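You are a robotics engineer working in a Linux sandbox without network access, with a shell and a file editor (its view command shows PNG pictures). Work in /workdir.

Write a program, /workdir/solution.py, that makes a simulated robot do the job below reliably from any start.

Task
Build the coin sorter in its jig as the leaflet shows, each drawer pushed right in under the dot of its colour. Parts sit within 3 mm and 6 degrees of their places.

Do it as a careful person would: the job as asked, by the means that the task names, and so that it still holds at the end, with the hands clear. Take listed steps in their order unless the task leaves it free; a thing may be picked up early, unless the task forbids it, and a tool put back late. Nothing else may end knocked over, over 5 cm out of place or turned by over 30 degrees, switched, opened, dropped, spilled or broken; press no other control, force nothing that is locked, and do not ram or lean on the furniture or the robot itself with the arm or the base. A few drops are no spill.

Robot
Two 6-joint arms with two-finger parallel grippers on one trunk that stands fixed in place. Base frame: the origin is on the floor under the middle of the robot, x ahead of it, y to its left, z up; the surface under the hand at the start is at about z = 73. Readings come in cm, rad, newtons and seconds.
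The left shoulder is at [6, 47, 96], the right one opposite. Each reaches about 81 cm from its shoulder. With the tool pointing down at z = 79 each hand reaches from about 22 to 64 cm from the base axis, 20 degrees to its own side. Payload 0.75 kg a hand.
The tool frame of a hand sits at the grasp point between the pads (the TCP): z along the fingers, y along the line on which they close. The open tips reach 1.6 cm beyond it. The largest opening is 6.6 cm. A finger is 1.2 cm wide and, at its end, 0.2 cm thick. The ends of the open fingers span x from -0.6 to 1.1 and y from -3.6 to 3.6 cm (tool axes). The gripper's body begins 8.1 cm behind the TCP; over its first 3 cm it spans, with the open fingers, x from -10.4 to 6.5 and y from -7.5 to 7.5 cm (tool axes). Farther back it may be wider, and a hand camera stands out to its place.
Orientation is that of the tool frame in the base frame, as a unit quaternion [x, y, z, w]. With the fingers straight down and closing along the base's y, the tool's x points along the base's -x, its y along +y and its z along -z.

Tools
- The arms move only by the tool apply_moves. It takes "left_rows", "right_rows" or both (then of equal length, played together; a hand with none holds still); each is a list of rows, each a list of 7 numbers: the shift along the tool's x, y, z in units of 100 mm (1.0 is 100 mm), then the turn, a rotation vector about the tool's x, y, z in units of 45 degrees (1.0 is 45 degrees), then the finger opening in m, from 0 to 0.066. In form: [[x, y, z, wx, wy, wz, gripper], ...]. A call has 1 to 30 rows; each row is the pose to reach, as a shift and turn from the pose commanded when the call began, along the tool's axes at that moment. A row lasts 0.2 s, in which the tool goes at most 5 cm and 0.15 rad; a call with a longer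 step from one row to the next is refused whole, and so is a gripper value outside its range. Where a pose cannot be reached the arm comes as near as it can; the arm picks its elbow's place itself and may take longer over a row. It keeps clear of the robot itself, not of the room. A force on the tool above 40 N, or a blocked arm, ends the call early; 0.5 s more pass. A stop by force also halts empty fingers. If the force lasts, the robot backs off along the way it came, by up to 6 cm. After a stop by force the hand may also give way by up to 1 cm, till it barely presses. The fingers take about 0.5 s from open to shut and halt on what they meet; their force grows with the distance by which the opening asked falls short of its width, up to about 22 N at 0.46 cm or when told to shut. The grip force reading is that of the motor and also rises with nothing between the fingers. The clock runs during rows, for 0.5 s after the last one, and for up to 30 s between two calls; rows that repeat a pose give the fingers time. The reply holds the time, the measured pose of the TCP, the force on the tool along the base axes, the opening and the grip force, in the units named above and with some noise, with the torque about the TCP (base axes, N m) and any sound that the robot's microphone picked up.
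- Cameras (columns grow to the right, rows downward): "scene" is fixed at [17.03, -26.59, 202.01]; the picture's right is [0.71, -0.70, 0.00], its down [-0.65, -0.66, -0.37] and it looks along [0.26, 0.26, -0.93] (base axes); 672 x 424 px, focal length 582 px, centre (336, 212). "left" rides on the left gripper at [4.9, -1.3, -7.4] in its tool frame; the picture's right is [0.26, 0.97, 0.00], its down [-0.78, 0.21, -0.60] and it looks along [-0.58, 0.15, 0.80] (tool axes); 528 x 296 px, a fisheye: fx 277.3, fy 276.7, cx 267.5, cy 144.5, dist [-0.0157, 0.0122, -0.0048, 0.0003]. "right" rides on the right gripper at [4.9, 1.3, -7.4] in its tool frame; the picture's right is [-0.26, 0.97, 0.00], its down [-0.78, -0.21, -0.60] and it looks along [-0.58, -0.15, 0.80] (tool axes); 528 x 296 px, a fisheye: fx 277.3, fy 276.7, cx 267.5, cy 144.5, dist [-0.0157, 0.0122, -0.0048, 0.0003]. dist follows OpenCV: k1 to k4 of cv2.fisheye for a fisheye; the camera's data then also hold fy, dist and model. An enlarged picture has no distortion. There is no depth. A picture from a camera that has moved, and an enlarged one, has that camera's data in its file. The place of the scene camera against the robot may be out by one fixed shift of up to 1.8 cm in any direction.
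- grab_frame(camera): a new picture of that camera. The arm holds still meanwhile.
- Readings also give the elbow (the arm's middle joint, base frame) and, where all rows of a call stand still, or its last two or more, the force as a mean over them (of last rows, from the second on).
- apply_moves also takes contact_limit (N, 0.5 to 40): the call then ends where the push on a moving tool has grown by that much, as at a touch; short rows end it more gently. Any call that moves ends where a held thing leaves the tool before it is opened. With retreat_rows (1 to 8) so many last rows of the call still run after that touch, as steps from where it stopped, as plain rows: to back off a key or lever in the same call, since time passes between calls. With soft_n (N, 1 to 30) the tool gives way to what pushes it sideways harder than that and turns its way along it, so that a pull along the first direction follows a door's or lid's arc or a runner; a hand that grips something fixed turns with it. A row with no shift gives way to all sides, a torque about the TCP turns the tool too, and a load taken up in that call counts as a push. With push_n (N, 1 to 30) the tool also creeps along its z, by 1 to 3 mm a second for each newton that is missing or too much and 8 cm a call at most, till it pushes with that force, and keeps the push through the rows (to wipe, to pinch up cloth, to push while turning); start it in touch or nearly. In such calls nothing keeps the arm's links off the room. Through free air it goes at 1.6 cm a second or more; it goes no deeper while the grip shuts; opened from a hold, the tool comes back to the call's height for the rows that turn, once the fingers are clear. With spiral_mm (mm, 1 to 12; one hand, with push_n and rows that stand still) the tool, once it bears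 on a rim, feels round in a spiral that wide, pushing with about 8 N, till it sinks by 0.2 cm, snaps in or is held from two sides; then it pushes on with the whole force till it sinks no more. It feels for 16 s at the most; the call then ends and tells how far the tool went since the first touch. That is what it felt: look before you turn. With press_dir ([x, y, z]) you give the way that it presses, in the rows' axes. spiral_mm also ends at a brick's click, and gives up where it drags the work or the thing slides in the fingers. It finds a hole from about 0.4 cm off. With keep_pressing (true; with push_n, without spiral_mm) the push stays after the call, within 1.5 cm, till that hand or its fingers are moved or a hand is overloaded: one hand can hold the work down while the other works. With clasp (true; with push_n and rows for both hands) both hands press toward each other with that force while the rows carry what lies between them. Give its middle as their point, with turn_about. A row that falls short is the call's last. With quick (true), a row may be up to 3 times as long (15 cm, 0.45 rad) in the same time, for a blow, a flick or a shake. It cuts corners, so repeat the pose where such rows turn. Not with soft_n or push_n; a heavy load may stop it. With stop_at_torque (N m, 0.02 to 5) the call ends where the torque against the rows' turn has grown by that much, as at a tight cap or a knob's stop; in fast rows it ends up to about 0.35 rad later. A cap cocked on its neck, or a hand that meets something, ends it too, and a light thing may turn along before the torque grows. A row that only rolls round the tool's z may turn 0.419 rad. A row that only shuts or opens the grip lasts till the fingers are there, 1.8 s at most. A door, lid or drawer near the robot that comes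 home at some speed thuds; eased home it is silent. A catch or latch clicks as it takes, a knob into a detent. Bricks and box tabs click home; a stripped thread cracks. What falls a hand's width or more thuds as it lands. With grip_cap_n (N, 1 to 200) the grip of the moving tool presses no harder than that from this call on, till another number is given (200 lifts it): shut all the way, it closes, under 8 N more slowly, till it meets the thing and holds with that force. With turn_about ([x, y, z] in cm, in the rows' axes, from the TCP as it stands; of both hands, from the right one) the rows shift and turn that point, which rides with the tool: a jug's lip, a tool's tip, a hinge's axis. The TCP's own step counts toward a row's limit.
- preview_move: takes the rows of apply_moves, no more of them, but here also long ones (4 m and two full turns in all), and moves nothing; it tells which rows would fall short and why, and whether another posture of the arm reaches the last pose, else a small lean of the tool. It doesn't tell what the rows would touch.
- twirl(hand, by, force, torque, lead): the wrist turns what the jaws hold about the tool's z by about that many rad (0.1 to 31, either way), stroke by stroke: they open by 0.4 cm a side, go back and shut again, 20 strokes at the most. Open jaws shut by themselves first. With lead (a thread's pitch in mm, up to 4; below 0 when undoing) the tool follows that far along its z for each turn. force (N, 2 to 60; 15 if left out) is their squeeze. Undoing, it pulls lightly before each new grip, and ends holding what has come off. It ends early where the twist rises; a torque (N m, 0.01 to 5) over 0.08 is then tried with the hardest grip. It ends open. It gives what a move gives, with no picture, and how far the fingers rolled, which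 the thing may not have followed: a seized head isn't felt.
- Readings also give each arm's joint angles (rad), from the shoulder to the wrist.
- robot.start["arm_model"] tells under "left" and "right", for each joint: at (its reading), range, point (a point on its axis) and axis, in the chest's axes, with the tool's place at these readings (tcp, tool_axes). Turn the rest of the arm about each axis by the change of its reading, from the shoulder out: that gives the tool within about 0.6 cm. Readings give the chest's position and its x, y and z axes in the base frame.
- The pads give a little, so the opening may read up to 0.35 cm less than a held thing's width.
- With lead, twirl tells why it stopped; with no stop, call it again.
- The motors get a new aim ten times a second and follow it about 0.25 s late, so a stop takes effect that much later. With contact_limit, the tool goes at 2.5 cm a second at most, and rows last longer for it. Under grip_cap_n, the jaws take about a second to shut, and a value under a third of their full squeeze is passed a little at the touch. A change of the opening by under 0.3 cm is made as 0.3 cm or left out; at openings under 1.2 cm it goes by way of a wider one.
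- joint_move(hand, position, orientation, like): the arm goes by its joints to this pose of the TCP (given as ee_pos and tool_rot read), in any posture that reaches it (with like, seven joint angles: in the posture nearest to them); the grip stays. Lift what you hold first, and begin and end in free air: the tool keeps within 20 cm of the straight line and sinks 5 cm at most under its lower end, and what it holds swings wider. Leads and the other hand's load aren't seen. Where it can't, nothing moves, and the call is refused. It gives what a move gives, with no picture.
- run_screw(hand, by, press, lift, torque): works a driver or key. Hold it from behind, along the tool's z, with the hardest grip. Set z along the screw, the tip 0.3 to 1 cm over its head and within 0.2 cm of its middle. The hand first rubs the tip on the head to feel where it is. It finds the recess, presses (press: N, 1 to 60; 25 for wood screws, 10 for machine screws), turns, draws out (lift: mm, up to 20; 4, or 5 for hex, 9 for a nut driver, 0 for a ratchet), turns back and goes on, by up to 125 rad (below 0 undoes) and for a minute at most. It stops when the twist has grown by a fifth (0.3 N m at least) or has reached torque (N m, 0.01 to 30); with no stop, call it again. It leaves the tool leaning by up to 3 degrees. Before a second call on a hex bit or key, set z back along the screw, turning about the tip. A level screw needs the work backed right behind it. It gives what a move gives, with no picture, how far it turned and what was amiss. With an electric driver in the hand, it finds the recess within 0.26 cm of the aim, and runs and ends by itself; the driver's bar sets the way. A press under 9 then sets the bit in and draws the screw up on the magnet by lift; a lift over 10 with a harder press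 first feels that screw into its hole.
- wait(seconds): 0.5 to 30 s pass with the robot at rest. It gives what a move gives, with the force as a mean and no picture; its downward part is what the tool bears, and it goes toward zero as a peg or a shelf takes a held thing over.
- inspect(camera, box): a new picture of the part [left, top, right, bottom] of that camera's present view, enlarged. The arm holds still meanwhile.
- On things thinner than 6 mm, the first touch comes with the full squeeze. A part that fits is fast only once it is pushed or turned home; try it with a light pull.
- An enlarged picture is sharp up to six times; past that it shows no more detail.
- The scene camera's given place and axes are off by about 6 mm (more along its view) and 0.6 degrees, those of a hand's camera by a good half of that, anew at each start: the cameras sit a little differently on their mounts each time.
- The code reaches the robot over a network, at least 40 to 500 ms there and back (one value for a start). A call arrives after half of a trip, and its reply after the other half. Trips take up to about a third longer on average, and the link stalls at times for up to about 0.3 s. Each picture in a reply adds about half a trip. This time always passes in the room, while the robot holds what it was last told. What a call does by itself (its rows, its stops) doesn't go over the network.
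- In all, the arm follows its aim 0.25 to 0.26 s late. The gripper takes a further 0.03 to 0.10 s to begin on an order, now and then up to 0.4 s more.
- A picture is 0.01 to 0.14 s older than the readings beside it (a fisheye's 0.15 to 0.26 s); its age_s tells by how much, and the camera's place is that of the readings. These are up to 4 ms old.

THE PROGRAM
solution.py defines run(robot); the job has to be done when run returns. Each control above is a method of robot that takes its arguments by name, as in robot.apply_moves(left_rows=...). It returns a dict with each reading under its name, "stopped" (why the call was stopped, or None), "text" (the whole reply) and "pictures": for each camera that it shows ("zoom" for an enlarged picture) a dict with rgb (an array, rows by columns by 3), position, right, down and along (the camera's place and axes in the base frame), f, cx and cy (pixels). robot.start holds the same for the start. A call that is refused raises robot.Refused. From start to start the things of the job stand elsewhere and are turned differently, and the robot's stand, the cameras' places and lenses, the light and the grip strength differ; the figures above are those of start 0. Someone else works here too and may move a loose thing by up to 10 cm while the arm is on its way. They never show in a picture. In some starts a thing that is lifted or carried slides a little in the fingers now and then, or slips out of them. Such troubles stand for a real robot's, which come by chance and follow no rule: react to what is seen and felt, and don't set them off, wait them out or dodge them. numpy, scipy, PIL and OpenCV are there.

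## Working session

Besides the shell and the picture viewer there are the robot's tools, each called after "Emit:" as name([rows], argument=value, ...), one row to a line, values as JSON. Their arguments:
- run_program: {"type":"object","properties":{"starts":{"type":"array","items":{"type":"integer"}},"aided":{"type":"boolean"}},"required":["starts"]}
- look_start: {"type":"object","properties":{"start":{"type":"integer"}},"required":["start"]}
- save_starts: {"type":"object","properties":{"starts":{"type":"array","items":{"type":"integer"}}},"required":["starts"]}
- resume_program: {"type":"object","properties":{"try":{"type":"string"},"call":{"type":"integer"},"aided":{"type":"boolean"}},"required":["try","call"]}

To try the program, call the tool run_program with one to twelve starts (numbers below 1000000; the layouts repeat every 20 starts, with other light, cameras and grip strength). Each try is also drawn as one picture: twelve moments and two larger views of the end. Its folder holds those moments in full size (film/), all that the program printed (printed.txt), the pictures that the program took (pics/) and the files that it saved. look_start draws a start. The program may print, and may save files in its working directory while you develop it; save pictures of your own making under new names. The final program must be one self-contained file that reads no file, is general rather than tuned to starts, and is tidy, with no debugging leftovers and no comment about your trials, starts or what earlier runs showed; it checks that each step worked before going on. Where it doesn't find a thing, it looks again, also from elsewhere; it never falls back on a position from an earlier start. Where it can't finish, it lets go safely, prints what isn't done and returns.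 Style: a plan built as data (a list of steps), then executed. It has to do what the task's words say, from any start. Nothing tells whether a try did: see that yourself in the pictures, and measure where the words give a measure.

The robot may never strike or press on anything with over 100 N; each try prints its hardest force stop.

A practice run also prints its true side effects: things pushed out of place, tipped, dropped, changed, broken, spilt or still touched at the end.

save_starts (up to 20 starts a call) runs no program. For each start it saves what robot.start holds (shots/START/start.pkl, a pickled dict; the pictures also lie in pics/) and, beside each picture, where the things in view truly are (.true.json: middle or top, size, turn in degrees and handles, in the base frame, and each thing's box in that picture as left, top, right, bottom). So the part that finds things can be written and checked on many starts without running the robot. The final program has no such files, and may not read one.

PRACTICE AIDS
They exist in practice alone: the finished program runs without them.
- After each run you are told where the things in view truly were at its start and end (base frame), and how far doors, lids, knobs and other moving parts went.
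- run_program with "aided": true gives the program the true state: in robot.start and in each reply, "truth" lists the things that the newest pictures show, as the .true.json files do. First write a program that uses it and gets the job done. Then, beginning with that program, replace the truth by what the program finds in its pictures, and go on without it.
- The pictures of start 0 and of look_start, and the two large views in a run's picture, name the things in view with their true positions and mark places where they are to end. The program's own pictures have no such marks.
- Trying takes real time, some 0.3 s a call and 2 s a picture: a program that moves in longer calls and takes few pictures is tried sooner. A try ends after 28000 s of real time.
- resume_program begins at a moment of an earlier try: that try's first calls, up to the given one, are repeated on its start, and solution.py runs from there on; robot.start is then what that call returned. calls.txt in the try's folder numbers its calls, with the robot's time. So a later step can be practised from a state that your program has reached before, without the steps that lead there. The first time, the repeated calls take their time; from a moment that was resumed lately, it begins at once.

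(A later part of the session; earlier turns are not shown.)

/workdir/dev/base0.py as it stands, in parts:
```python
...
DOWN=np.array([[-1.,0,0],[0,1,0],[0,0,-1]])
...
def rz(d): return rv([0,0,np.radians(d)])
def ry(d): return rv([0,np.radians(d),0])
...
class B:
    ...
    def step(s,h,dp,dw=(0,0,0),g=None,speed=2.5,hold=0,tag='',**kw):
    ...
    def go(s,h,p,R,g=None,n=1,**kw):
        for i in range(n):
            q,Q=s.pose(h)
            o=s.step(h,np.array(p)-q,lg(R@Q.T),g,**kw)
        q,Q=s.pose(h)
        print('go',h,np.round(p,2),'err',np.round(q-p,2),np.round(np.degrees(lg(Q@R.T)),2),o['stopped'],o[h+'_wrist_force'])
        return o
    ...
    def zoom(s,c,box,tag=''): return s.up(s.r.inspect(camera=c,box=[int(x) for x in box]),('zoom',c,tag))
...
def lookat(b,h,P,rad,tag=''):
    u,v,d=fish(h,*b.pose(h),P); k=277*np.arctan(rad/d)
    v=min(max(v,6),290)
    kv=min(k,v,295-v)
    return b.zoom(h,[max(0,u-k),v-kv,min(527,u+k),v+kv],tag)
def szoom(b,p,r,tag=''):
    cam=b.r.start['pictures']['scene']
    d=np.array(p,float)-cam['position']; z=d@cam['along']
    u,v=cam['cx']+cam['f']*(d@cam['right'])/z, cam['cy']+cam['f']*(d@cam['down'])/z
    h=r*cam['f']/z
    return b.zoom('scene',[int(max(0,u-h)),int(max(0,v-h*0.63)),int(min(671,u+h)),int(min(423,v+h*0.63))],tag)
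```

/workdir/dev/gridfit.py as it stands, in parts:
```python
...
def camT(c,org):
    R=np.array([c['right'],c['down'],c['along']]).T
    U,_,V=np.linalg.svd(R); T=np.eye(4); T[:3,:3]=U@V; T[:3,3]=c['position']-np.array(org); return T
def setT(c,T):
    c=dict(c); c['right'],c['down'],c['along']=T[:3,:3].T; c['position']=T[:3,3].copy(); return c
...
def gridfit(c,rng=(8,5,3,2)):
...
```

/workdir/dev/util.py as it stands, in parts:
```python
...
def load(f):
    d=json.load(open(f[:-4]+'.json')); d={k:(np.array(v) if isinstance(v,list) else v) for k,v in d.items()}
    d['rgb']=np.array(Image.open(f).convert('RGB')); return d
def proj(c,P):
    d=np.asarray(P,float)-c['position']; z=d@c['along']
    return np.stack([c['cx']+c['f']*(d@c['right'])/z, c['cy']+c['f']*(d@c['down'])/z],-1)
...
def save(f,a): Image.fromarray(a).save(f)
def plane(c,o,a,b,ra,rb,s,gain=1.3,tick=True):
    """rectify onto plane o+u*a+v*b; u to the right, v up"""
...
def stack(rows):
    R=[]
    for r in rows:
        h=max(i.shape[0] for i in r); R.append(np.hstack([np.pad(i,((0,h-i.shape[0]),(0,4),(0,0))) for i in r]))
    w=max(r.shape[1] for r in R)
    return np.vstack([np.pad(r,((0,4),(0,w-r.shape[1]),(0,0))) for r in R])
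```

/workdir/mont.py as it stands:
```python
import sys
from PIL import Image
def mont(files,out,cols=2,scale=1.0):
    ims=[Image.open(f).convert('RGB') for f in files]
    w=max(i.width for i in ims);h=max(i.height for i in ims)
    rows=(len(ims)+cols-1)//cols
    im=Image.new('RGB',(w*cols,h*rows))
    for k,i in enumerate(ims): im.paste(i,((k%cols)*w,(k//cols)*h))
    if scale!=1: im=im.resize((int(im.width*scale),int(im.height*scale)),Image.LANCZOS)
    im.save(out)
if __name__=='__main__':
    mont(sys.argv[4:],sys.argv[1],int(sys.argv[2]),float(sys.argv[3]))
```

View /workdir/pics/a.png

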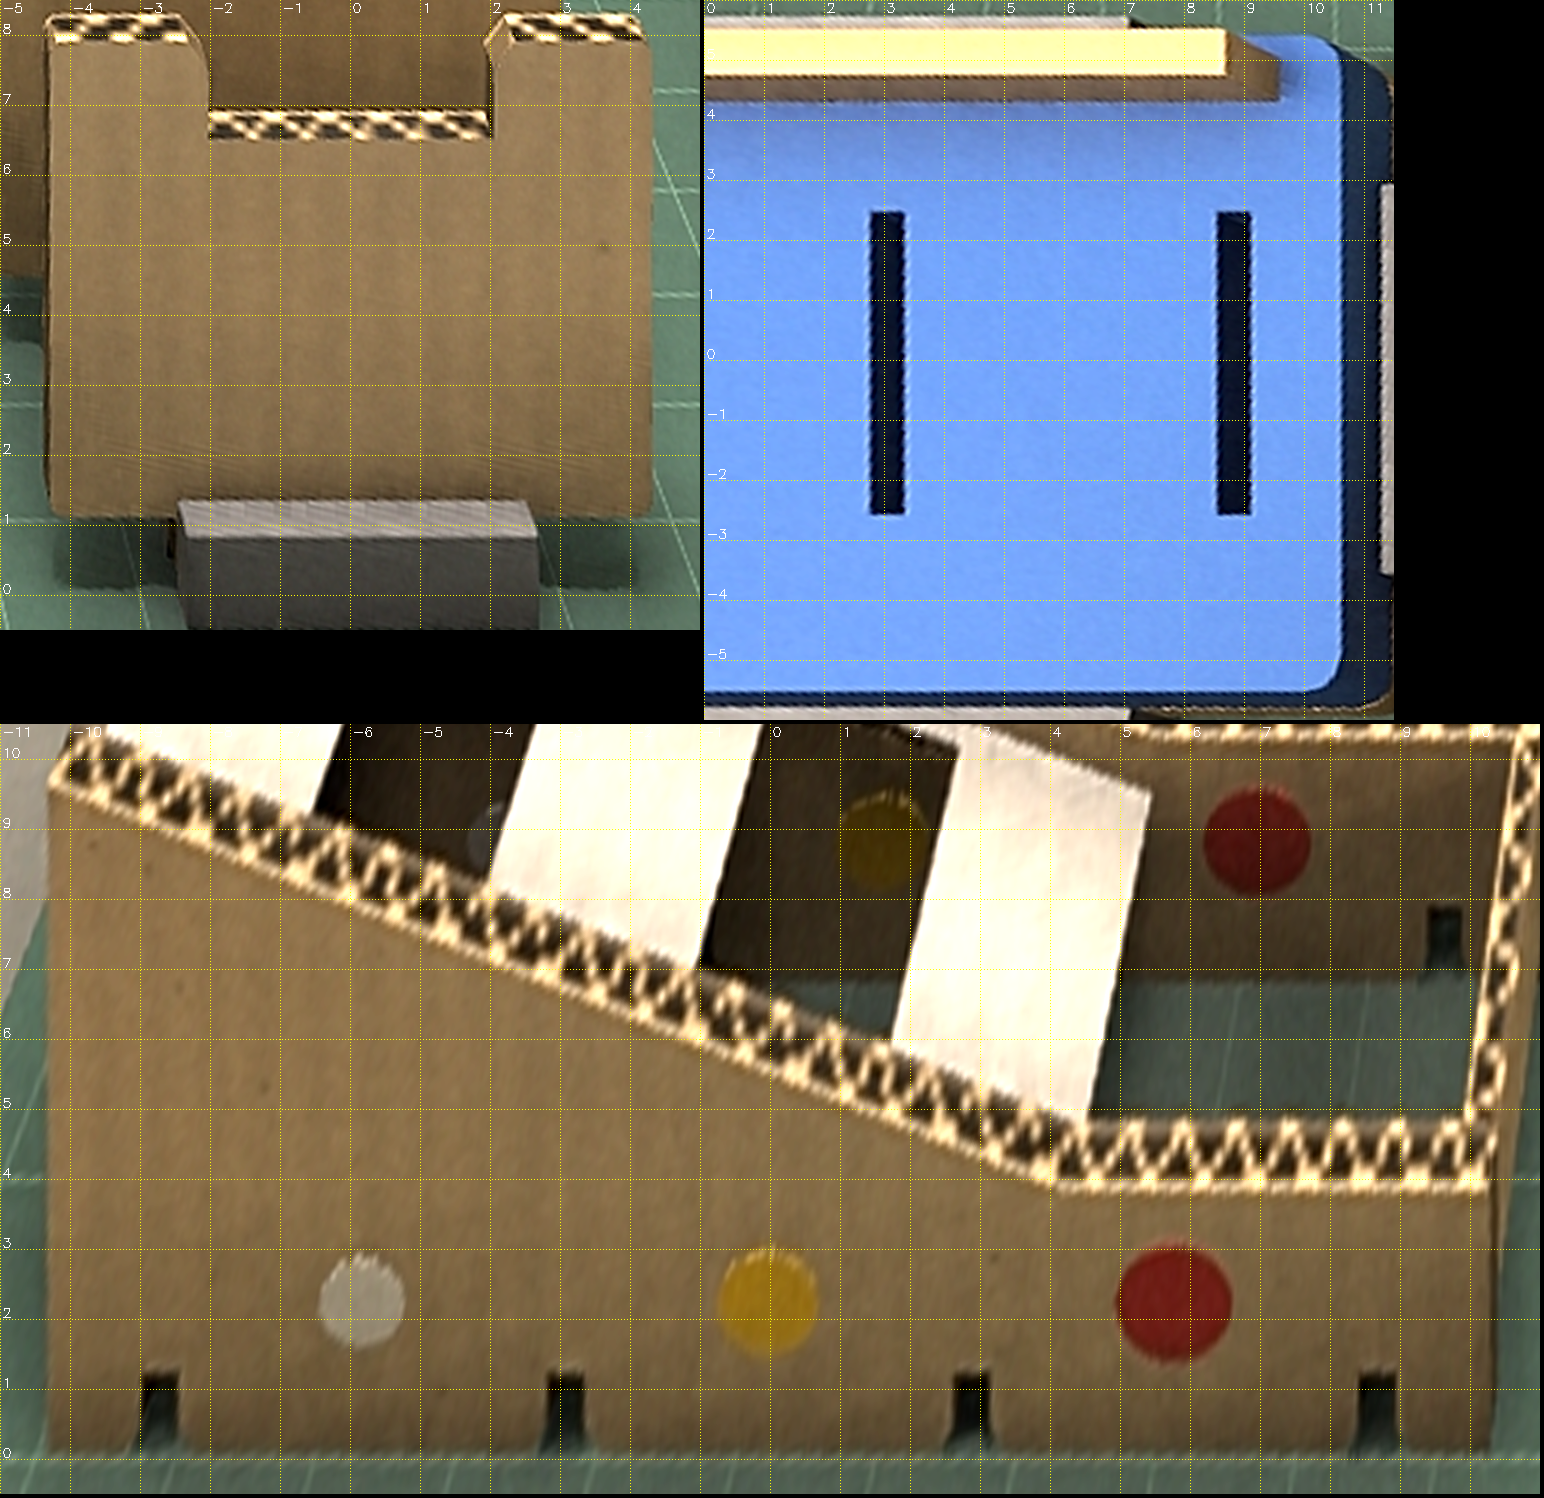

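```bash
cd /workdir/dev; python3 -c "
from util import *
C=pickle.load(open('cams.pkl','rb')); k=list(C)
a=plane(C[k[8]],(4.9,-22-2.55,0),(1,0,0),(0,0,1),(-5.5,5.5),(-.5,7.5),70)
b=plane(C[k[13]],(4.8,-22,3.6),(0,-1,0),(1,0,0),(-4,4),(-7,5.5),60)
c=plane(C[k[4]],(-1,-10.5,0),(1,0,0),(0,0,1),(-6.5,6.5),(-1,4.5),60)
d=plane(C[k[6]],(11,8.2,0),(1,0,0),(0,0,1),(-3,3),(-1,7),60)
e=plane(C[k[13]],(4.8-3.3,-22,0),(0,-1,0),(0,0,1),(-4,4),(-2.5,5),60)
save('../pics/a.png',stack([[a,b],[c,d,e]]))
"
```

```text
(no output)
```

View /workdir/pics/a.png

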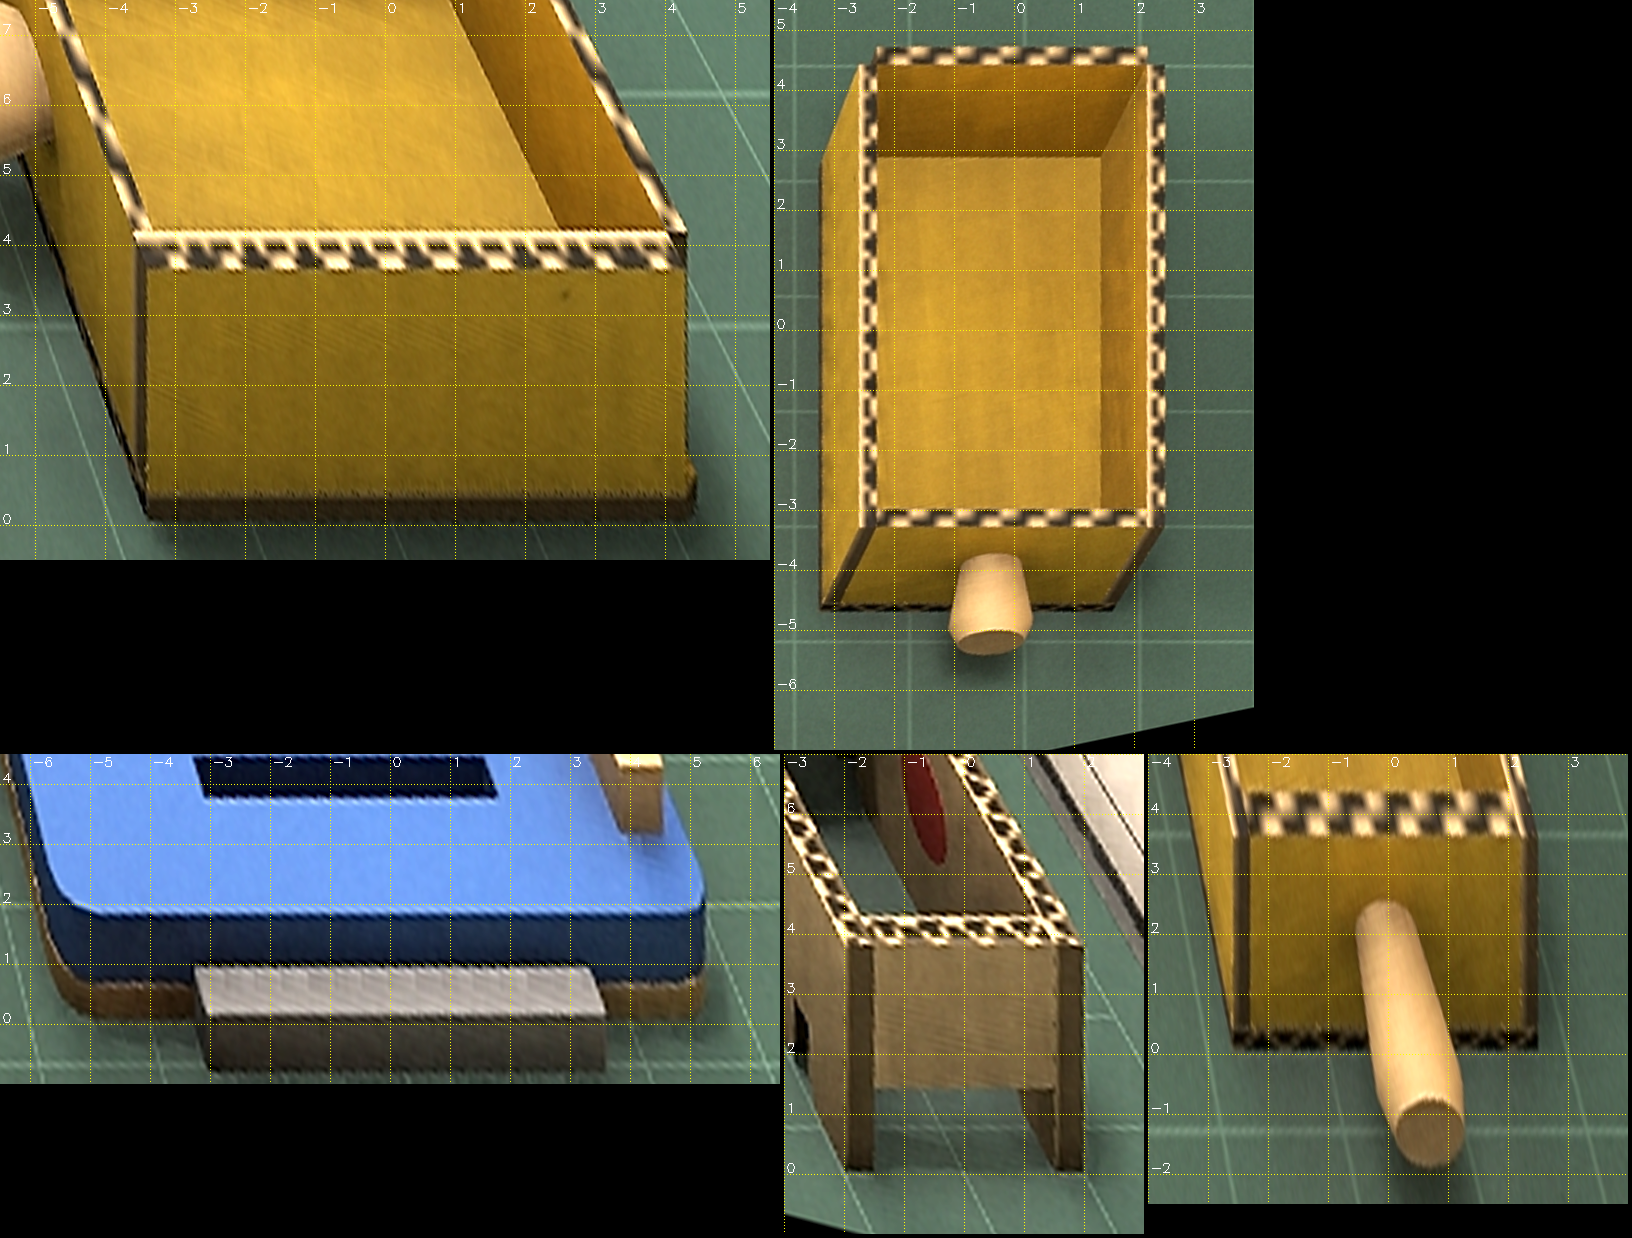

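```bash
cd /workdir/dev; cat > p0_head.py <<'E'
"""Builds the cardboard coin sorter: four walls, the chute, three drawers."""
import math

import cv2
import numpy as np
from scipy.spatial.transform import Rotation

X, Y, Z = np.eye(3)
DEG = math.pi / 180


# ---------------------------------------------------------------- poses (4 x 4, cm)

def pose(position=(0, 0, 0), turn=(0, 0, 0)):
    T = np.eye(4)
    T[:3, :3] = Rotation.from_rotvec(np.asarray(turn, float)).as_matrix()
    T[:3, 3] = position
    return T


def inv(T):
    U = np.eye(4)
    U[:3, :3] = T[:3, :3].T
    U[:3, 3] = -T[:3, :3].T @ T[:3, 3]
    return U


def carry(T, points):
    return np.asarray(points, float) @ T[:3, :3].T + T[:3, 3]


def turn_of(T):
    return Rotation.from_matrix(T[:3, :3]).as_rotvec()


def nudged(T, step):
    """T shifted by step[:3] and turned about its own origin by step[3:], in the outer axes."""
    U = pose(T[:3, 3] + step[:3], step[3:])
    U[:3, :3] = U[:3, :3] @ T[:3, :3]
    return U


def gap(goal, T):
    """The step that nudges T onto goal."""
    return np.r_[goal[:3, 3] - T[:3, 3], turn_of(goal @ inv(T))]


def yaw_of(T):
    return math.atan2(T[1, 0] - T[0, 1], T[0, 0] + T[1, 1])


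def unit(v):
    return v / (np.linalg.norm(v, axis=-1, keepdims=True) + 1e-12)

E
cat > shapes_dev.py <<'E'
from p0_head import *
OTHER, MAT, BLUE, DARKBLUE, SLOT, CARD, FLUTE, WOOD, GREY, RED, YELLOW, WHITE, RAMP, BLACK, SHADE = range(15)
NAMES='OTHER, MAT, BLUE, DARKBLUE, SLOT, CARD, FLUTE, WOOD, GREY, RED, YELLOW, WHITE, RAMP, BLACK, SHADE'.split(', ')
def flat(outline, axis, level):
    o=np.asarray(outline,float)
    return np.insert(o,axis,level,axis=1)
def normal_of(v):
    return unit(np.cross(v, np.roll(v,-1,0)).sum(0))
def facing(v, direction):
    return v if normal_of(v)@direction>0 else v[::-1]
def plate(outline, axis, low, high, face, rim=None):
    e=np.eye(3)[axis]
    a=facing(flat(outline,axis,low),e); b=a+(high-low)*e
    faces=[(a[::-1],face),(b,face)]
    for i in range(len(a)):
        j=(i+1)%len(a)
        faces.append((np.array([a[i],a[j],b[j],b[i]]), face if rim is None else rim))
    return faces
def rect(a0,a1,b0,b1): return [(a0,b0),(a1,b0),(a1,b1),(a0,b1)]
def block(x0,x1,y0,y1,z0,z1,m): return plate(rect(x0,x1,y0,y1),2,z0,z1,m)
def circle(a,b,r,n=16): return [(a+r*math.cos(t),b+r*math.sin(t)) for t in np.arange(n)*2*math.pi/n]
def rounded(a,b,r):
    return [(sa*(a-r)+r*math.cos(t),sb*(b-r)+r*math.sin(t)) for k,(sa,sb) in enumerate(((1,1),(-1,1),(-1,-1),(1,-1))) for t in (k+np.arange(4)/3)*math.pi/2]
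def mirrored(half): return half+[(-a,b) for a,b in half[::-1]]
G=dict(px=5.5,py=10.5,pr=.8,pz0=.6,pz=1.8,sx=2.53,sy=.28,sp=5.8,sc=0.,rx0=4.35,rx1=5.05,ry=9.5,rz=3.0,
  jx0=5.55,jx1=6.15,jy=6.3,jz=.8,ky0=10.55,ky1=11.15,kx=3.3,
  wt=.25,wx=4.3,ws=1.1,wh=7.9,wn=2.04,wf=6.5,wc=2.35,wcz=7.45,tab=2.5,tabc=2.2,tabz=.35,
  ry0=.28,ry1=.88,rxx=2.5,rzz=1.2,
  cx=2.,ct=.5,cy=10.3,ch=9.6,cl=3.8,ck=-4.05,nw=.275,nd=1.2,nc=.43,ncz=.4,dz=2.25,d0=.63,d1=.73,d2=.85,ez=1.4,ey=9.8,
  r0=10.3,r1=7.0,r2=4.5,r3=1.3,r4=-1.4,r5=-4.05,rd=.9,
  dx=4.,dy=2.55,dh=3.6,dt=.3,df=.4,kz=2.05,k0=.5,k1=.7,k2=.55,kl=1.3,km=1.0)
class NS:
    def __init__(s,d): s.__dict__.update(d)
def shapes(G):
    g=NS(G); S={}
    slots=[g.sp*k for k in (1.5,.5,-.5,-1.5)]
    S['plinth']=plate(rounded(g.px,g.py,g.pr),2,0,g.pz0,SHADE)+plate(rounded(g.px,g.py,g.pr),2,g.pz0,g.pz,BLUE,DARKBLUE)+block(g.rx0,g.rx1,-g.ry,g.ry,g.pz,g.rz,WOOD)
    S['plinth']+=[(flat(rect(g.sc-g.sx,g.sc+g.sx,y-g.sy,y+g.sy),2,g.pz+.002),SLOT) for y in slots]
    S['jig']=block(g.jx0,g.jx1,-g.jy,g.jy,0,g.jz,GREY)+block(-g.jx1,-g.jx0,-g.jy,g.jy,0,g.jz,GREY)+block(-g.kx,g.kx,g.ky0,g.ky1,0,g.jz,GREY)+block(-g.kx,g.kx,-g.ky1,-g.ky0,0,g.jz,GREY)
    S['rack']=block(-g.rxx,g.rxx,g.ry0,g.ry1,0,g.rzz,GREY)+block(-g.rxx,g.rxx,-g.ry1,-g.ry0,0,g.rzz,GREY)
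    S['wall']=plate(mirrored([(g.tabc,0),(g.tab,g.tabz),(g.tab,g.ws),(g.wx,g.ws),(g.wx,g.wh),(g.wc,g.wh),(g.wn,g.wcz),(g.wn,g.wf)]),1,-g.wt,g.wt,CARD,FLUTE)
    side=[(g.cy,0),(g.cy,g.ch),(g.ck,g.cl),(-g.cy,g.cl),(-g.cy,0)]
    for y in slots[::-1]: side+=[(y-g.nc,0),(y-g.nw,g.ncz),(y-g.nw,g.nd),(y+g.nw,g.nd),(y+g.nw,g.ncz),(y+g.nc,0)]
    i=g.cx-g.ct
    c=plate(side,0,-g.cx,-i,CARD,FLUTE)+plate(side,0,i,g.cx,CARD,FLUTE)+plate(rect(-i,i,g.ez,g.cl),1,-g.cy,-g.ey,CARD,FLUTE)
    top=lambda y:g.cl+(y-g.ck)*(g.ch-g.cl)/(g.cy-g.ck)-g.rd
    for a,b in ((g.r0,g.r1),(g.r2,g.r3),(g.r4,g.r5)):
        c+=plate([(a,top(a)),(b,top(b)),(b,top(b)-.2),(a,top(a)-.2)],0,-i,i,RAMP)
    for y,r,m in ((g.sp,g.d0,WHITE),(0,g.d1,YELLOW),(-g.sp,g.d2,RED)):
        c+=[(facing(flat(circle(y,g.dz,r),0,-g.cx-.003),-X),m),(facing(flat(circle(y,g.dz,r),0,i-.003),-X),m)]
    S['chute']=c
    for name,m in (('red',RED),('yellow',YELLOW),('white',WHITE)):
        j=g.dy-g.dt
        d=plate(rect(-g.dx,g.dx,-g.dy,g.dy),2,0,g.df,m,SHADE)
        for a in (-g.dy,j): d+=plate(rect(-g.dx,g.dx-g.dt,g.df,g.dh),1,a,a+g.dt,m,FLUTE)
        for a in (-g.dx,g.dx-g.dt): d+=plate(rect(-j,j,g.df,g.dh),0,a,a+g.dt,m,FLUTE)
        rings=[flat(circle(0,g.kz,r,10),0,-g.dx-l) for r,l in ((g.k0,0),(g.k1,g.km),(g.k2,g.kl))]
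        for a,b in zip(rings,rings[1:]):
            d+=[(np.array([a[k-1],b[k-1],b[k],a[k]]),WOOD) for k in range(10)]
        d.append((rings[-1][::-1],WOOD))
        S[name]=d
    S['mat']=[(flat(rect(-16,16,-32,32),2,0),MAT)]
    return S
def layout():
    L=[('mat',pose()),('plinth',pose((-1,0,0))),('jig',pose((-1,0,0))),('chute',pose((11,18.5,0))),('red',pose((-7.5,-17.5,0))),('white',pose((-7.5,-26.5,0))),('yellow',pose((5.5,-22,0)))]
    for k in range(4): L+=[('wall',pose((-2,16+4.2*k,0))),('rack',pose((-2,16+4.2*k,0)))]
    return L
E
cat > t2.py <<'E'
from shapes_dev import *
from util import load,save,stack,pickle,glob
from gridfit import camT
def clipnear(v,near=.5):
    if v[:,2].min()>=near: return v
    out=[]
    for a,b in zip(v,np.roll(v,-1,0)):
        if a[2]>=near: out.append(a)
        if (a[2]>=near)!=(b[2]>=near): out.append(a+(b-a)*(near-a[2])/(b[2]-a[2]))
    return np.array(out)
def render(c,T,bodies):
    H,W=c['rgb'].shape[:2]; near=np.zeros((H,W),np.float32); mat=np.zeros((H,W),np.uint8); fid=np.zeros((H,W),np.int32); k=0
    for faces,B in bodies:
        M=inv(T)@B
        for v,m in faces:
            k+=1
            v=carry(M,v); n=normal_of(v); d=n@v[0]
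            if d>-1e-3: continue
            v=clipnear(v)
            if len(v)<3: continue
            uv=v[:,:2]/v[:,2:]*c['f']+(c['cx']-.5,c['cy']-.5)
            x0,y0=np.maximum(np.floor(uv.min(0)),0).astype(int); x1,y1=np.minimum(np.ceil(uv.max(0))+1,(W,H)).astype(int)
            if x1<=x0 or y1<=y0: continue
            mk=np.zeros((y1-y0,x1-x0),np.uint8); cv2.fillPoly(mk,[np.round((uv-(x0,y0))*8).astype(np.int32)],1,shift=3)
            w=(n[0]*(np.arange(x0,x1)+.5-c['cx'])[None]/c['f']+n[1]*(np.arange(y0,y1)+.5-c['cy'])[:,None]/c['f']+n[2])/d
            mk=(mk>0)&(w>near[y0:y1,x0:x1])
            near[y0:y1,x0:x1][mk]=w[mk]; mat[y0:y1,x0:x1][mk]=m; fid[y0:y1,x0:x1][mk]=k
    return near,mat,fid
def overlay(c,fid,s=1):
    im=c['rgb'].copy(); e=(fid!=np.roll(fid,1,0))|(fid!=np.roll(fid,1,1)); im[e]=(im[e]*.4+np.array([255,0,255])*.6); return im
if __name__=='__main__':
    C=pickle.load(open('cams.pkl','rb')); k=list(C); S=shapes(G); o=[]
    import time
    for i in (0,5,6,7,11,13):
        c=C[k[i]]; t=time.time()
        near,mat,fid=render(c,camT(c,(0,0,0)),[(S[n],T) for n,T in layout()]); print(time.time()-t)
        o.append(overlay(c,fid))
    save('../pics/a.png',stack([o[:3],o[3:]]))
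E
python3 t2.py
```

```text
0.13156628608703613
0.12230277061462402
0.11457443237304688
0.11799263954162598
0.1428239345550537
0.18521952629089355
```

View /workdir/pics/a.png

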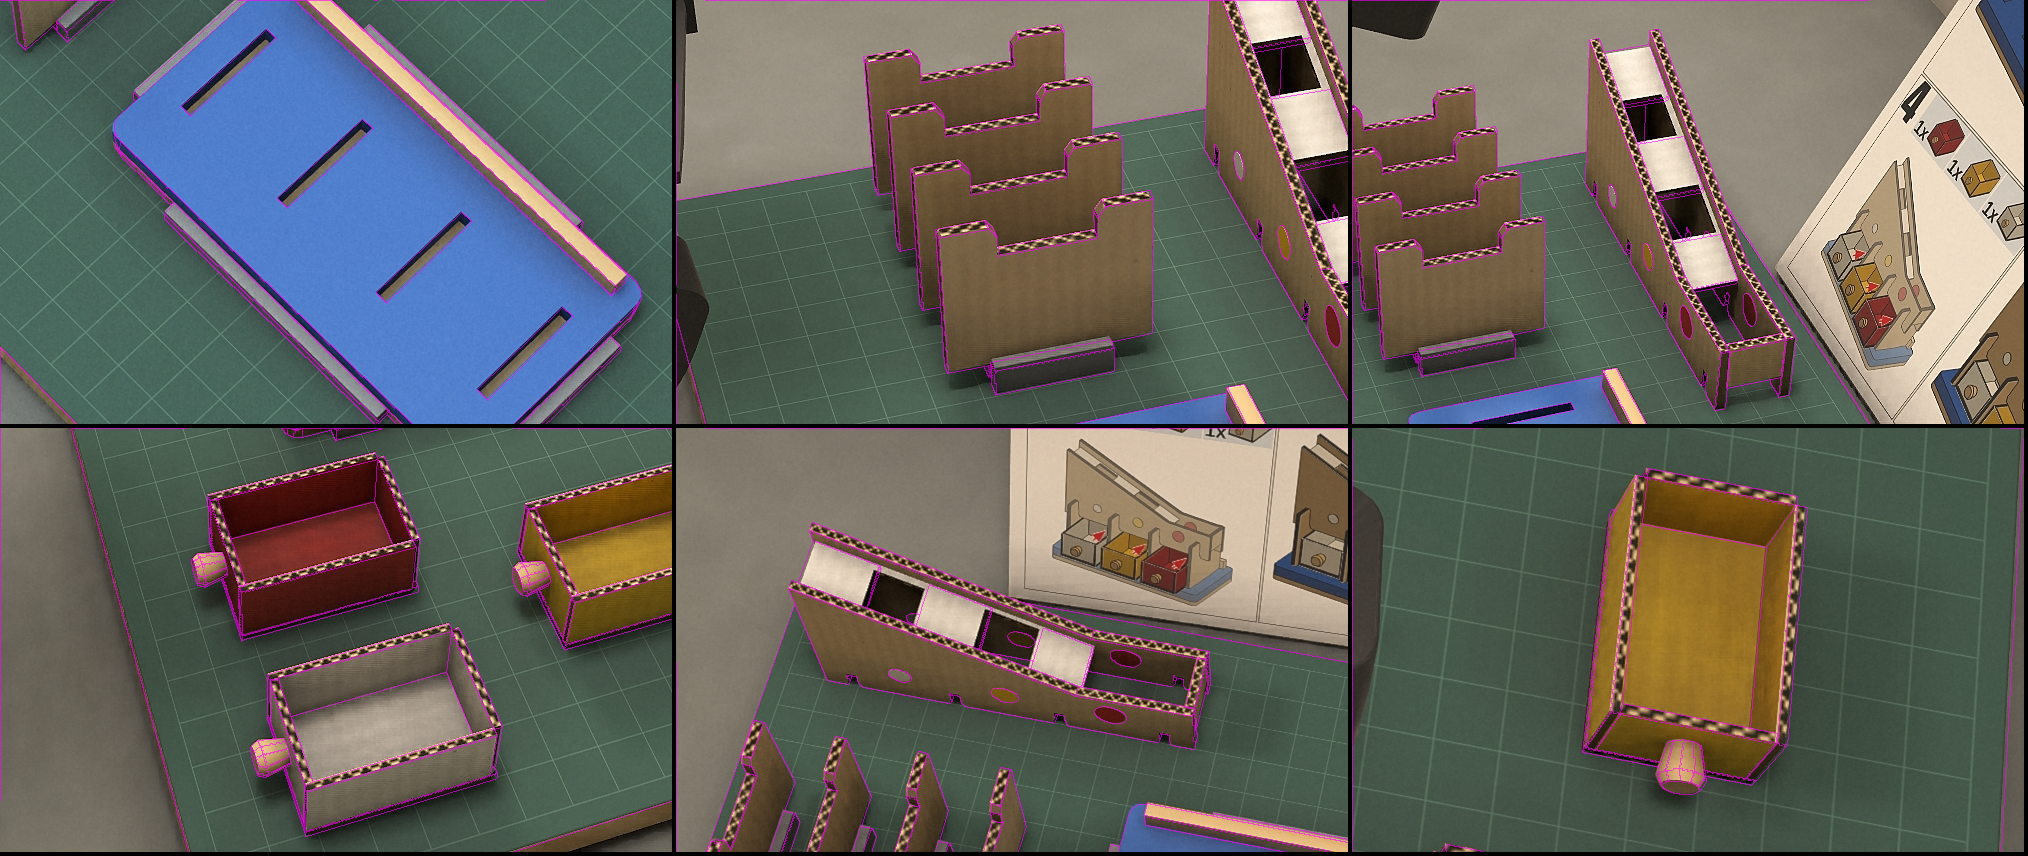

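```bash
cd /workdir/dev; cat > t3.py <<'E'
from t2 import *
from gridfit import *
import json
np.set_printoptions(suppress=True,linewidth=200,precision=3)
S=shapes(G); cams={}
for s in range(20):
    sc=load(f'/workdir/shots/{s}/pics/000_scene.png')
    y0=[t for t in json.load(open(f'/workdir/shots/{s}/pics/000_scene.true.json'))['things'] if 'plinth' in t['name']][0]['centre'][1]
    T=camT(sc,(54,y0,75)); best=None
    im=sc['rgb'].astype(float); su=im.sum(2)+1; green=((im[...,1]-im[...,0])/su>.05)&((im[...,1]-im[...,2])/su>.0)
    for dx in np.arange(-3,3,.2):
      for dy in np.arange(-3,3,.2):
        U=T.copy();U[:3,3]+=(dx,dy,0)
        uv=proj(setT(sc,U),np.array([[-16,-32,0],[16,-32,0],[16,32,0],[-16,32,0]]))
        m=np.zeros(green.shape,np.uint8); cv2.fillPoly(m,[np.round((uv-.5)*16).astype(np.int32)],1,shift=4)
        v=green[m>0].sum()-.3*m.sum()
        if best is None or v>best[0]: best=(v,U,dx,dy)
    c,n,e=gridfit(setT(sc,best[1]),(4,3,2,2)); cams[s]=c
    near,mat,fid=render(c,camT(c,(0,0,0)),[(S[n],T) for n,T in layout()])
    def px(m): return im[cv2.erode((mat==m).astype(np.uint8),np.ones((3,3)))>0]
    g=np.median(im[(mat==MAT)&green],0)
    line=f'{s:2d} {n} {e:.2f} {np.round(c["position"]-T[:3,3],1)} mat {g} '
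    for m in (OTHER,BLUE,CARD,RED,YELLOW,WHITE,WOOD):
        p=px(m)*np.array([70,110,90])/g
        if m==BLUE: p=p[p[:,2]>p[:,0]*1.3]
        p=np.median(p,0) if len(p) else np.ones(3)
        line+=f'{NAMES[m][:3]} {(p[0]-p[2])/p.sum():.2f} {(2*p[1]-p[0]-p[2])/p.sum():.2f} {np.log(p.sum()/270):.1f}|'
    print(line)
pickle.dump(cams,open('scams.pkl','wb'))
o=[]
for s in range(20):
    o+=[cv2.resize(load(f'/workdir/shots/{s}/pics/000_{h}.png')['rgb'],None,fx=.47,fy=.47,interpolation=cv2.INTER_AREA) for h in ('left','right')]
save('../pics/a.png',stack([o[i:i+8] for i in range(0,40,8)]))
E
python3 t3.py
```

```text
 0 640 0.10 [-0.6 -0.7 -0.5] mat [67. 94. 84.] OTH 0.01 0.12 0.4|BLU -0.30 -0.01 0.5|CAR 0.14 0.12 -0.1|RED 0.32 -0.24 -0.2|YEL 0.30 0.24 0.3|WHI 0.01 0.09 0.6|WOO 0.11 0.11 0.9|
 1 894 0.06 [-0.5 -0.3 -0.4] mat [75. 96. 81.] OTH 0.03 0.10 0.2|BLU -0.30 -0.02 0.5|CAR 0.14 0.12 -0.1|RED 0.47 -0.32 -1.0|YEL 0.38 0.27 -0.3|WHI 0.03 0.11 0.1|WOO 0.09 0.12 0.7|
 2 806 0.07 [-0.1 -0.9 -0.2] mat [ 83. 106.  87.] OTH -0.00 0.11 0.3|BLU -0.30 -0.01 0.5|CAR 0.13 0.13 -0.1|RED 0.32 -0.24 -0.2|YEL 0.30 0.26 0.3|WHI -0.00 0.09 0.6|WOO 0.09 0.11 0.6|
 3 822 0.10 [ 0.2  1.  -0.9] mat [73. 94. 79.] OTH -0.01 0.10 0.4|BLU -0.30 -0.02 0.5|CAR 0.12 0.13 -0.0|RED 0.33 -0.23 -0.2|YEL 0.31 0.25 0.2|WHI 0.00 0.09 0.5|WOO 0.10 0.12 0.8|
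 4 1350 0.10 [ 0.   1.1 -1.7] mat [61. 82. 71.] OTH -0.00 0.09 0.4|BLU -0.30 -0.02 0.5|CAR 0.14 0.12 -0.1|RED 0.31 -0.23 -0.3|YEL 0.32 0.24 0.2|WHI 0.01 0.08 0.5|WOO 0.12 0.11 0.8|
 5 355 0.13 [-0.2  0.8 -0.7] mat [ 82. 114. 100.] OTH 0.01 0.10 0.3|BLU -0.29 -0.01 0.4|CAR 0.12 0.12 -0.0|RED 0.33 -0.24 -0.5|YEL 0.19 0.16 -0.1|WHI 0.01 0.10 0.2|WOO -0.01 0.08 0.3|
 6 1179 0.07 [-1.2  0.7 -1.3] mat [ 78. 110.  98.] OTH -0.00 0.10 0.4|BLU -0.28 0.00 0.5|CAR 0.13 0.14 -0.1|RED 0.32 -0.23 -0.1|YEL 0.29 0.25 0.2|WHI 0.01 0.09 0.5|WOO 0.08 0.12 0.8|
 7 778 0.09 [ 1.1  0.2 -0.3] mat [70. 88. 73.] OTH -0.01 0.10 0.4|BLU -0.31 -0.02 0.5|CAR 0.14 0.14 -0.2|RED 0.30 -0.22 -0.2|YEL 0.31 0.25 0.2|WHI 0.00 0.09 0.5|WOO 0.04 0.09 0.5|
 8 940 0.07 [-0.4 -0.2 -0.4] mat [ 83. 113.  95.] OTH 0.01 0.10 0.3|BLU -0.28 -0.01 0.5|CAR 0.14 0.13 -0.1|RED 0.32 -0.24 -0.3|YEL 0.30 0.25 0.3|WHI 0.00 0.09 0.6|WOO 0.08 0.13 0.8|
 9 919 0.14 [-0.4 -0.6  0.2] mat [ 76. 101.  89.] OTH 0.00 0.09 0.3|BLU -0.29 -0.02 0.5|CAR 0.14 0.12 -0.1|RED 0.32 -0.24 -0.2|YEL 0.30 0.24 0.2|WHI 0.00 0.08 0.5|WOO 0.09 0.12 0.8|
10 731 0.09 [-0.7 -0.5 -1.1] mat [76. 98. 83.] OTH 0.01 0.10 0.2|BLU -0.33 -0.02 0.4|CAR 0.09 0.14 -0.1|RED 0.32 -0.18 -0.7|YEL 0.30 0.28 -0.1|WHI 0.03 0.09 0.1|WOO 0.10 0.07 0.1|
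11 1659 0.04 [-1.6  0.9 -0.4] mat [ 70. 100.  89.] OTH -0.00 0.10 0.4|BLU -0.29 -0.01 0.5|CAR 0.13 0.12 -0.1|RED 0.09 -0.01 -0.4|YEL 0.30 0.24 0.2|WHI 0.01 0.08 0.5|WOO 0.11 0.11 0.8|
12 869 0.07 [-1.5 -0.2 -0.7] mat [57. 80. 74.] OTH 0.01 0.10 0.2|BLU -0.30 -0.02 0.5|CAR 0.15 0.13 -0.2|RED 0.33 -0.24 -0.1|YEL 0.31 0.24 0.3|WHI 0.01 0.09 0.6|WOO 0.11 0.11 0.9|
13 991 0.05 [-0.7  0.4 -0.8] mat [ 82. 109.  93.] OTH 0.00 0.10 0.3|BLU -0.29 -0.01 0.5|CAR 0.14 0.13 -0.1|RED 0.32 -0.23 -0.3|YEL 0.30 0.25 0.2|WHI 0.00 0.08 0.6|WOO 0.08 0.15 0.8|
14 984 0.05 [ 0.1 -0.3 -2.1] mat [ 88. 116.  97.] OTH -0.00 0.09 0.3|BLU -0.29 -0.01 0.5|CAR 0.13 0.13 -0.1|RED 0.31 -0.23 -0.2|YEL 0.30 0.25 0.2|WHI -0.00 0.08 0.6|WOO 0.06 0.14 0.8|
15 748 0.07 [-0.   0.2 -0.8] mat [69. 98. 89.] OTH 0.00 0.11 0.3|BLU -0.30 -0.01 0.4|CAR 0.13 0.14 -0.0|RED 0.34 -0.25 -0.4|YEL 0.31 0.27 0.1|WHI -0.01 0.08 0.0|WOO 0.09 0.11 0.8|
16 444 0.08 [ 1.  -0.7 -1.2] mat [70. 93. 78.] OTH 0.02 0.12 0.3|BLU -0.34 -0.02 0.5|CAR 0.12 0.13 0.0|RED 0.09 0.05 -0.9|YEL 0.33 0.28 0.0|WHI 0.01 0.11 -0.7|WOO 0.09 0.12 0.7|
17 772 0.07 [-1.2 -0.9 -0.2] mat [ 85. 111.  90.] OTH 0.00 0.10 0.4|BLU -0.30 -0.01 0.5|CAR 0.15 0.13 -0.2|RED 0.32 -0.24 -0.3|YEL 0.30 0.26 0.2|WHI -0.00 0.09 0.5|WOO 0.07 0.12 0.5|
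18 904 0.12 [-0.7 -0.4  0.8] mat [72. 97. 82.] OTH 0.01 0.10 0.3|BLU -0.30 -0.02 0.5|CAR 0.14 0.12 -0.1|RED 0.29 -0.23 -0.3|YEL 0.31 0.24 0.2|WHI 0.00 0.08 0.5|WOO 0.10 0.11 0.8|
19 896 0.09 [ 0.5 -1.4 -0.6] mat [63. 91. 85.] OTH -0.00 0.10 0.4|BLU -0.30 -0.02 0.5|CAR 0.14 0.13 -0.1|RED 0.31 -0.24 -0.2|YEL 0.31 0.24 0.2|WHI 0.01 0.09 0.6|WOO 0.11 0.10 0.5|
```

View /workdir/pics/a.png

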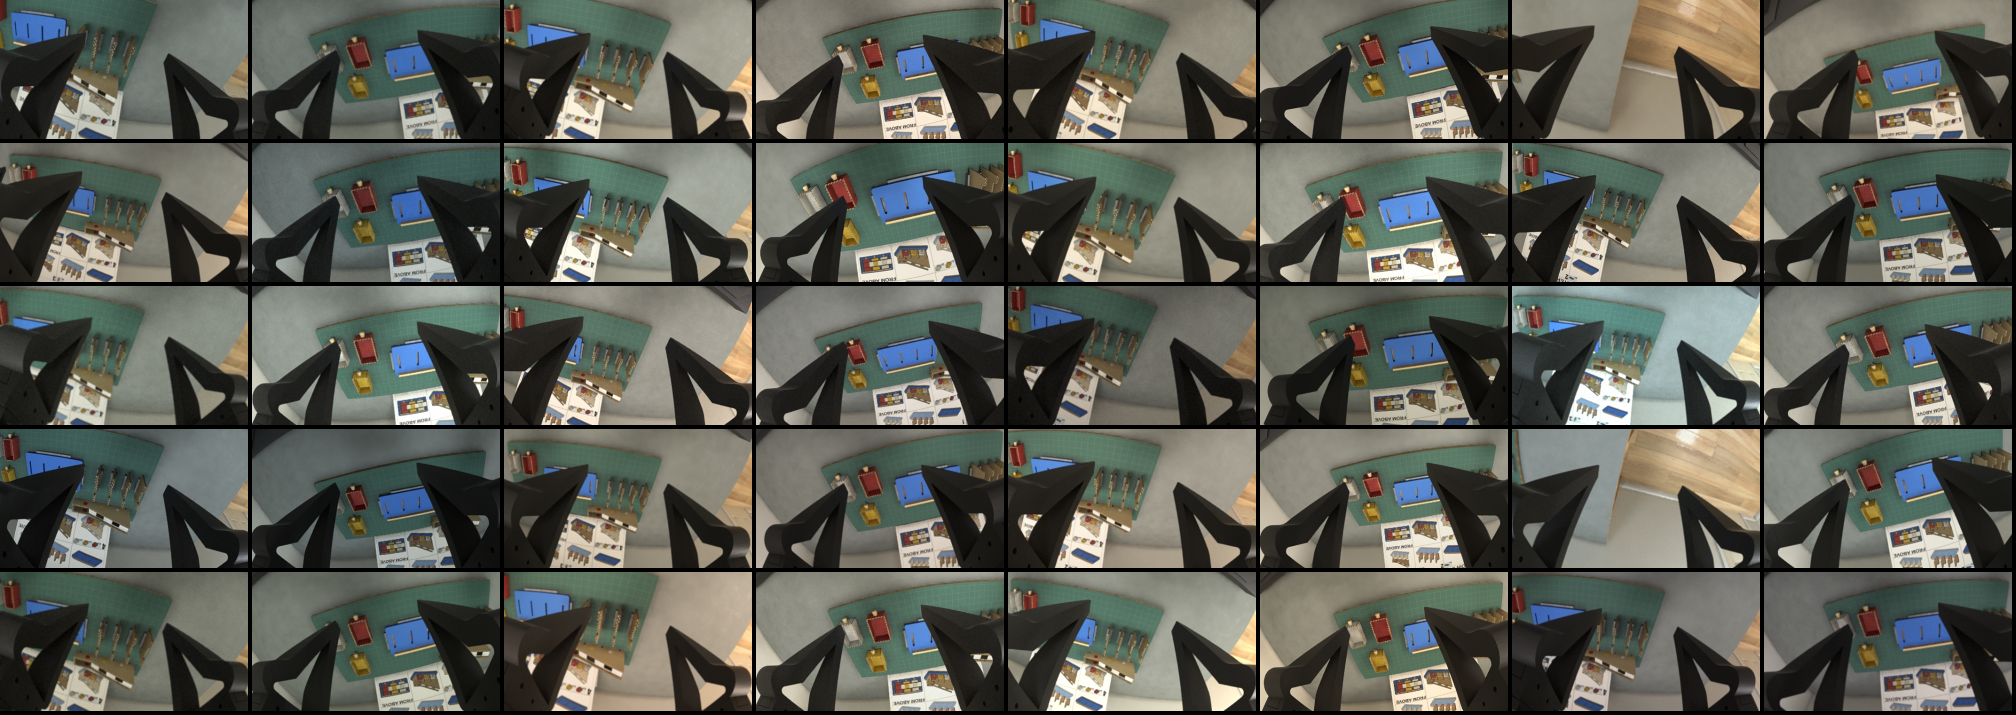

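```bash
cd /workdir; cat dev/base0.py > solution.py; cat >> solution.py <<'E'
def run(robot):
    b=B(robot)
    b.go('right',[35,-30,100],DOWN)
    b.go('left',[40,45,92],DOWN,hold=2)
    for g in (.066,.045,.025,.005):
        b.step('left',[0,0,0],g=g,hold=5)
        b.zoom('left',[100,20,430,200],tag=b.last['left_width'])
    b.step('left',[0,0,0],g=.04,hold=5)
    b.go('left',[45,10,98],ry(-50)@DOWN,hold=2)
    szoom(b,(42,10,100),14)
    b.go('right',[42,-8,100],rz(90)@ry(-45)@DOWN,hold=2)
    lookat(b,'right',(42,10,100),11)
    b.go('left',[45,10,98],rz(-90)@ry(-30)@DOWN,hold=2)
    lookat(b,'right',(45,12,102),11)
    lookat(b,'left',(42,-10,103),11)
    b.go('left',[45,10,98],ry(-50)@DOWN,hold=2)
    b.go('right',[35,-30,100],DOWN)
    b.go('left',[52,3,88],ry(-50)@DOWN,hold=2)
    rng=np.random.default_rng(0)
    for k in range(18):
        d=np.eye(3)[k%3]*(1 if (k//3)%2 else -1)*(.05 if k<6 else .1 if k<12 else .2)
        for i in range(12 if k<12 else 6):
            b.step('left',d,tag='fine')
    b.save()
E
```

```text
(no output)
```

Emit:
run_program(starts=[0])

```text
start 0: the program ran to its end; ended at 187 s after 201 calls; force stops 0; side effects: none; picture: runs/005_start0/film.png
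truly, at the start (base frame, cm): sorter wall middle [52.0, 16.0, 78.9], turned -90.0 degrees; sorter wall middle [52.0, 20.2, 78.9], turned -90.0 degrees; sorter wall middle [52.0, 24.4, 78.9], turned -90.0 degrees; sorter wall middle [52.0, 28.6, 78.9], turned -90.0 degrees; coin chute middle [65.0, 18.5, 79.8], turned -90.0 degrees; white coin drawer middle [45.9, -26.5, 76.8], turned -90.0 degrees; yellow coin drawer middle [58.9, -22.0, 76.8], turned -90.0 degrees; red coin drawer middle [45.9, -17.5, 76.8], turned -90.0 degrees; sorter plinth middle [53.0, 0.0, 76.5], turned -90.0 degrees; sorter board middle [54.0, 0.0, 74.7], turned -90.0 degrees
truly, at the end (base frame, cm): sorter wall middle [52.0, 16.0, 78.9], turned -90.0 degrees; sorter wall middle [52.0, 20.2, 78.9], turned -90.0 degrees; sorter wall middle [52.0, 24.4, 78.9], turned -90.0 degrees; sorter wall middle [52.0, 28.6, 78.9], turned -90.0 degrees; coin chute middle [65.0, 18.5, 79.8], turned -90.0 degrees; white coin drawer middle [45.9, -26.5, 76.8], turned -90.0 degrees; yellow coin drawer middle [58.9, -22.0, 76.8], turned -90.0 degrees; red coin drawer middle [45.9, -17.5, 76.8], turned -90.0 degrees; sorter plinth middle [53.0, 0.0, 76.5], turned -90.0 degrees; sorter board middle [54.0, 0.0, 74.7], turned -90.0 degrees; sorter leaflet middle [81.4, 11.8, 86.3], turned -89.0 degrees
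go right [ 35 -30 100] err [ 0.04  0.11 -0.34] [-0.46  1.15 -0.11] None [7.0, 3.8, 1.8]
go left [40 45 92] err [-0.03 -0.19 -0.21] [-0.23  0.69  0.  ] None [6.2, -0.9, 0.8]
go left [45 10 98] err [-0.24  0.41 -0.09] [ 0.76 -0.93 -0.28] None [-3.3, 7.2, -0.2]
go right [ 42  -8 100] err [-0.27  0.04  0.67] [ 0.51 -0.74 -0.13] None [-7.1, -4.0, -0.5]
go left [45 10 98] err [ 0.09 -0.13  0.04] [ 0.18 -0.14  0.12] None [-8.9, 4.3, -2.0]
go left [45 10 98] err [ 0.06  0.2  -0.06] [-0.1   0.2  -0.05] None [-4.2, 5.9, -0.6]
go right [ 35 -30 100] err [ 0.33  0.44 -0.63] [-0.11  0.92  0.69] None [7.5, 4.9, 0.5]
go left [52  3 88] err [-0.04  0.03 -0.11] [ 0.26  0.2  -0.01] None [-6.5, 8.3, 1.0]
```

```bash
cd /workdir; d=$(ls -d runs/* | tail -1); python3 mont.py pics/a.png 4 0.8 $(ls $d/pics/*zoom.png | head -16)
```

```text
(no output)
```

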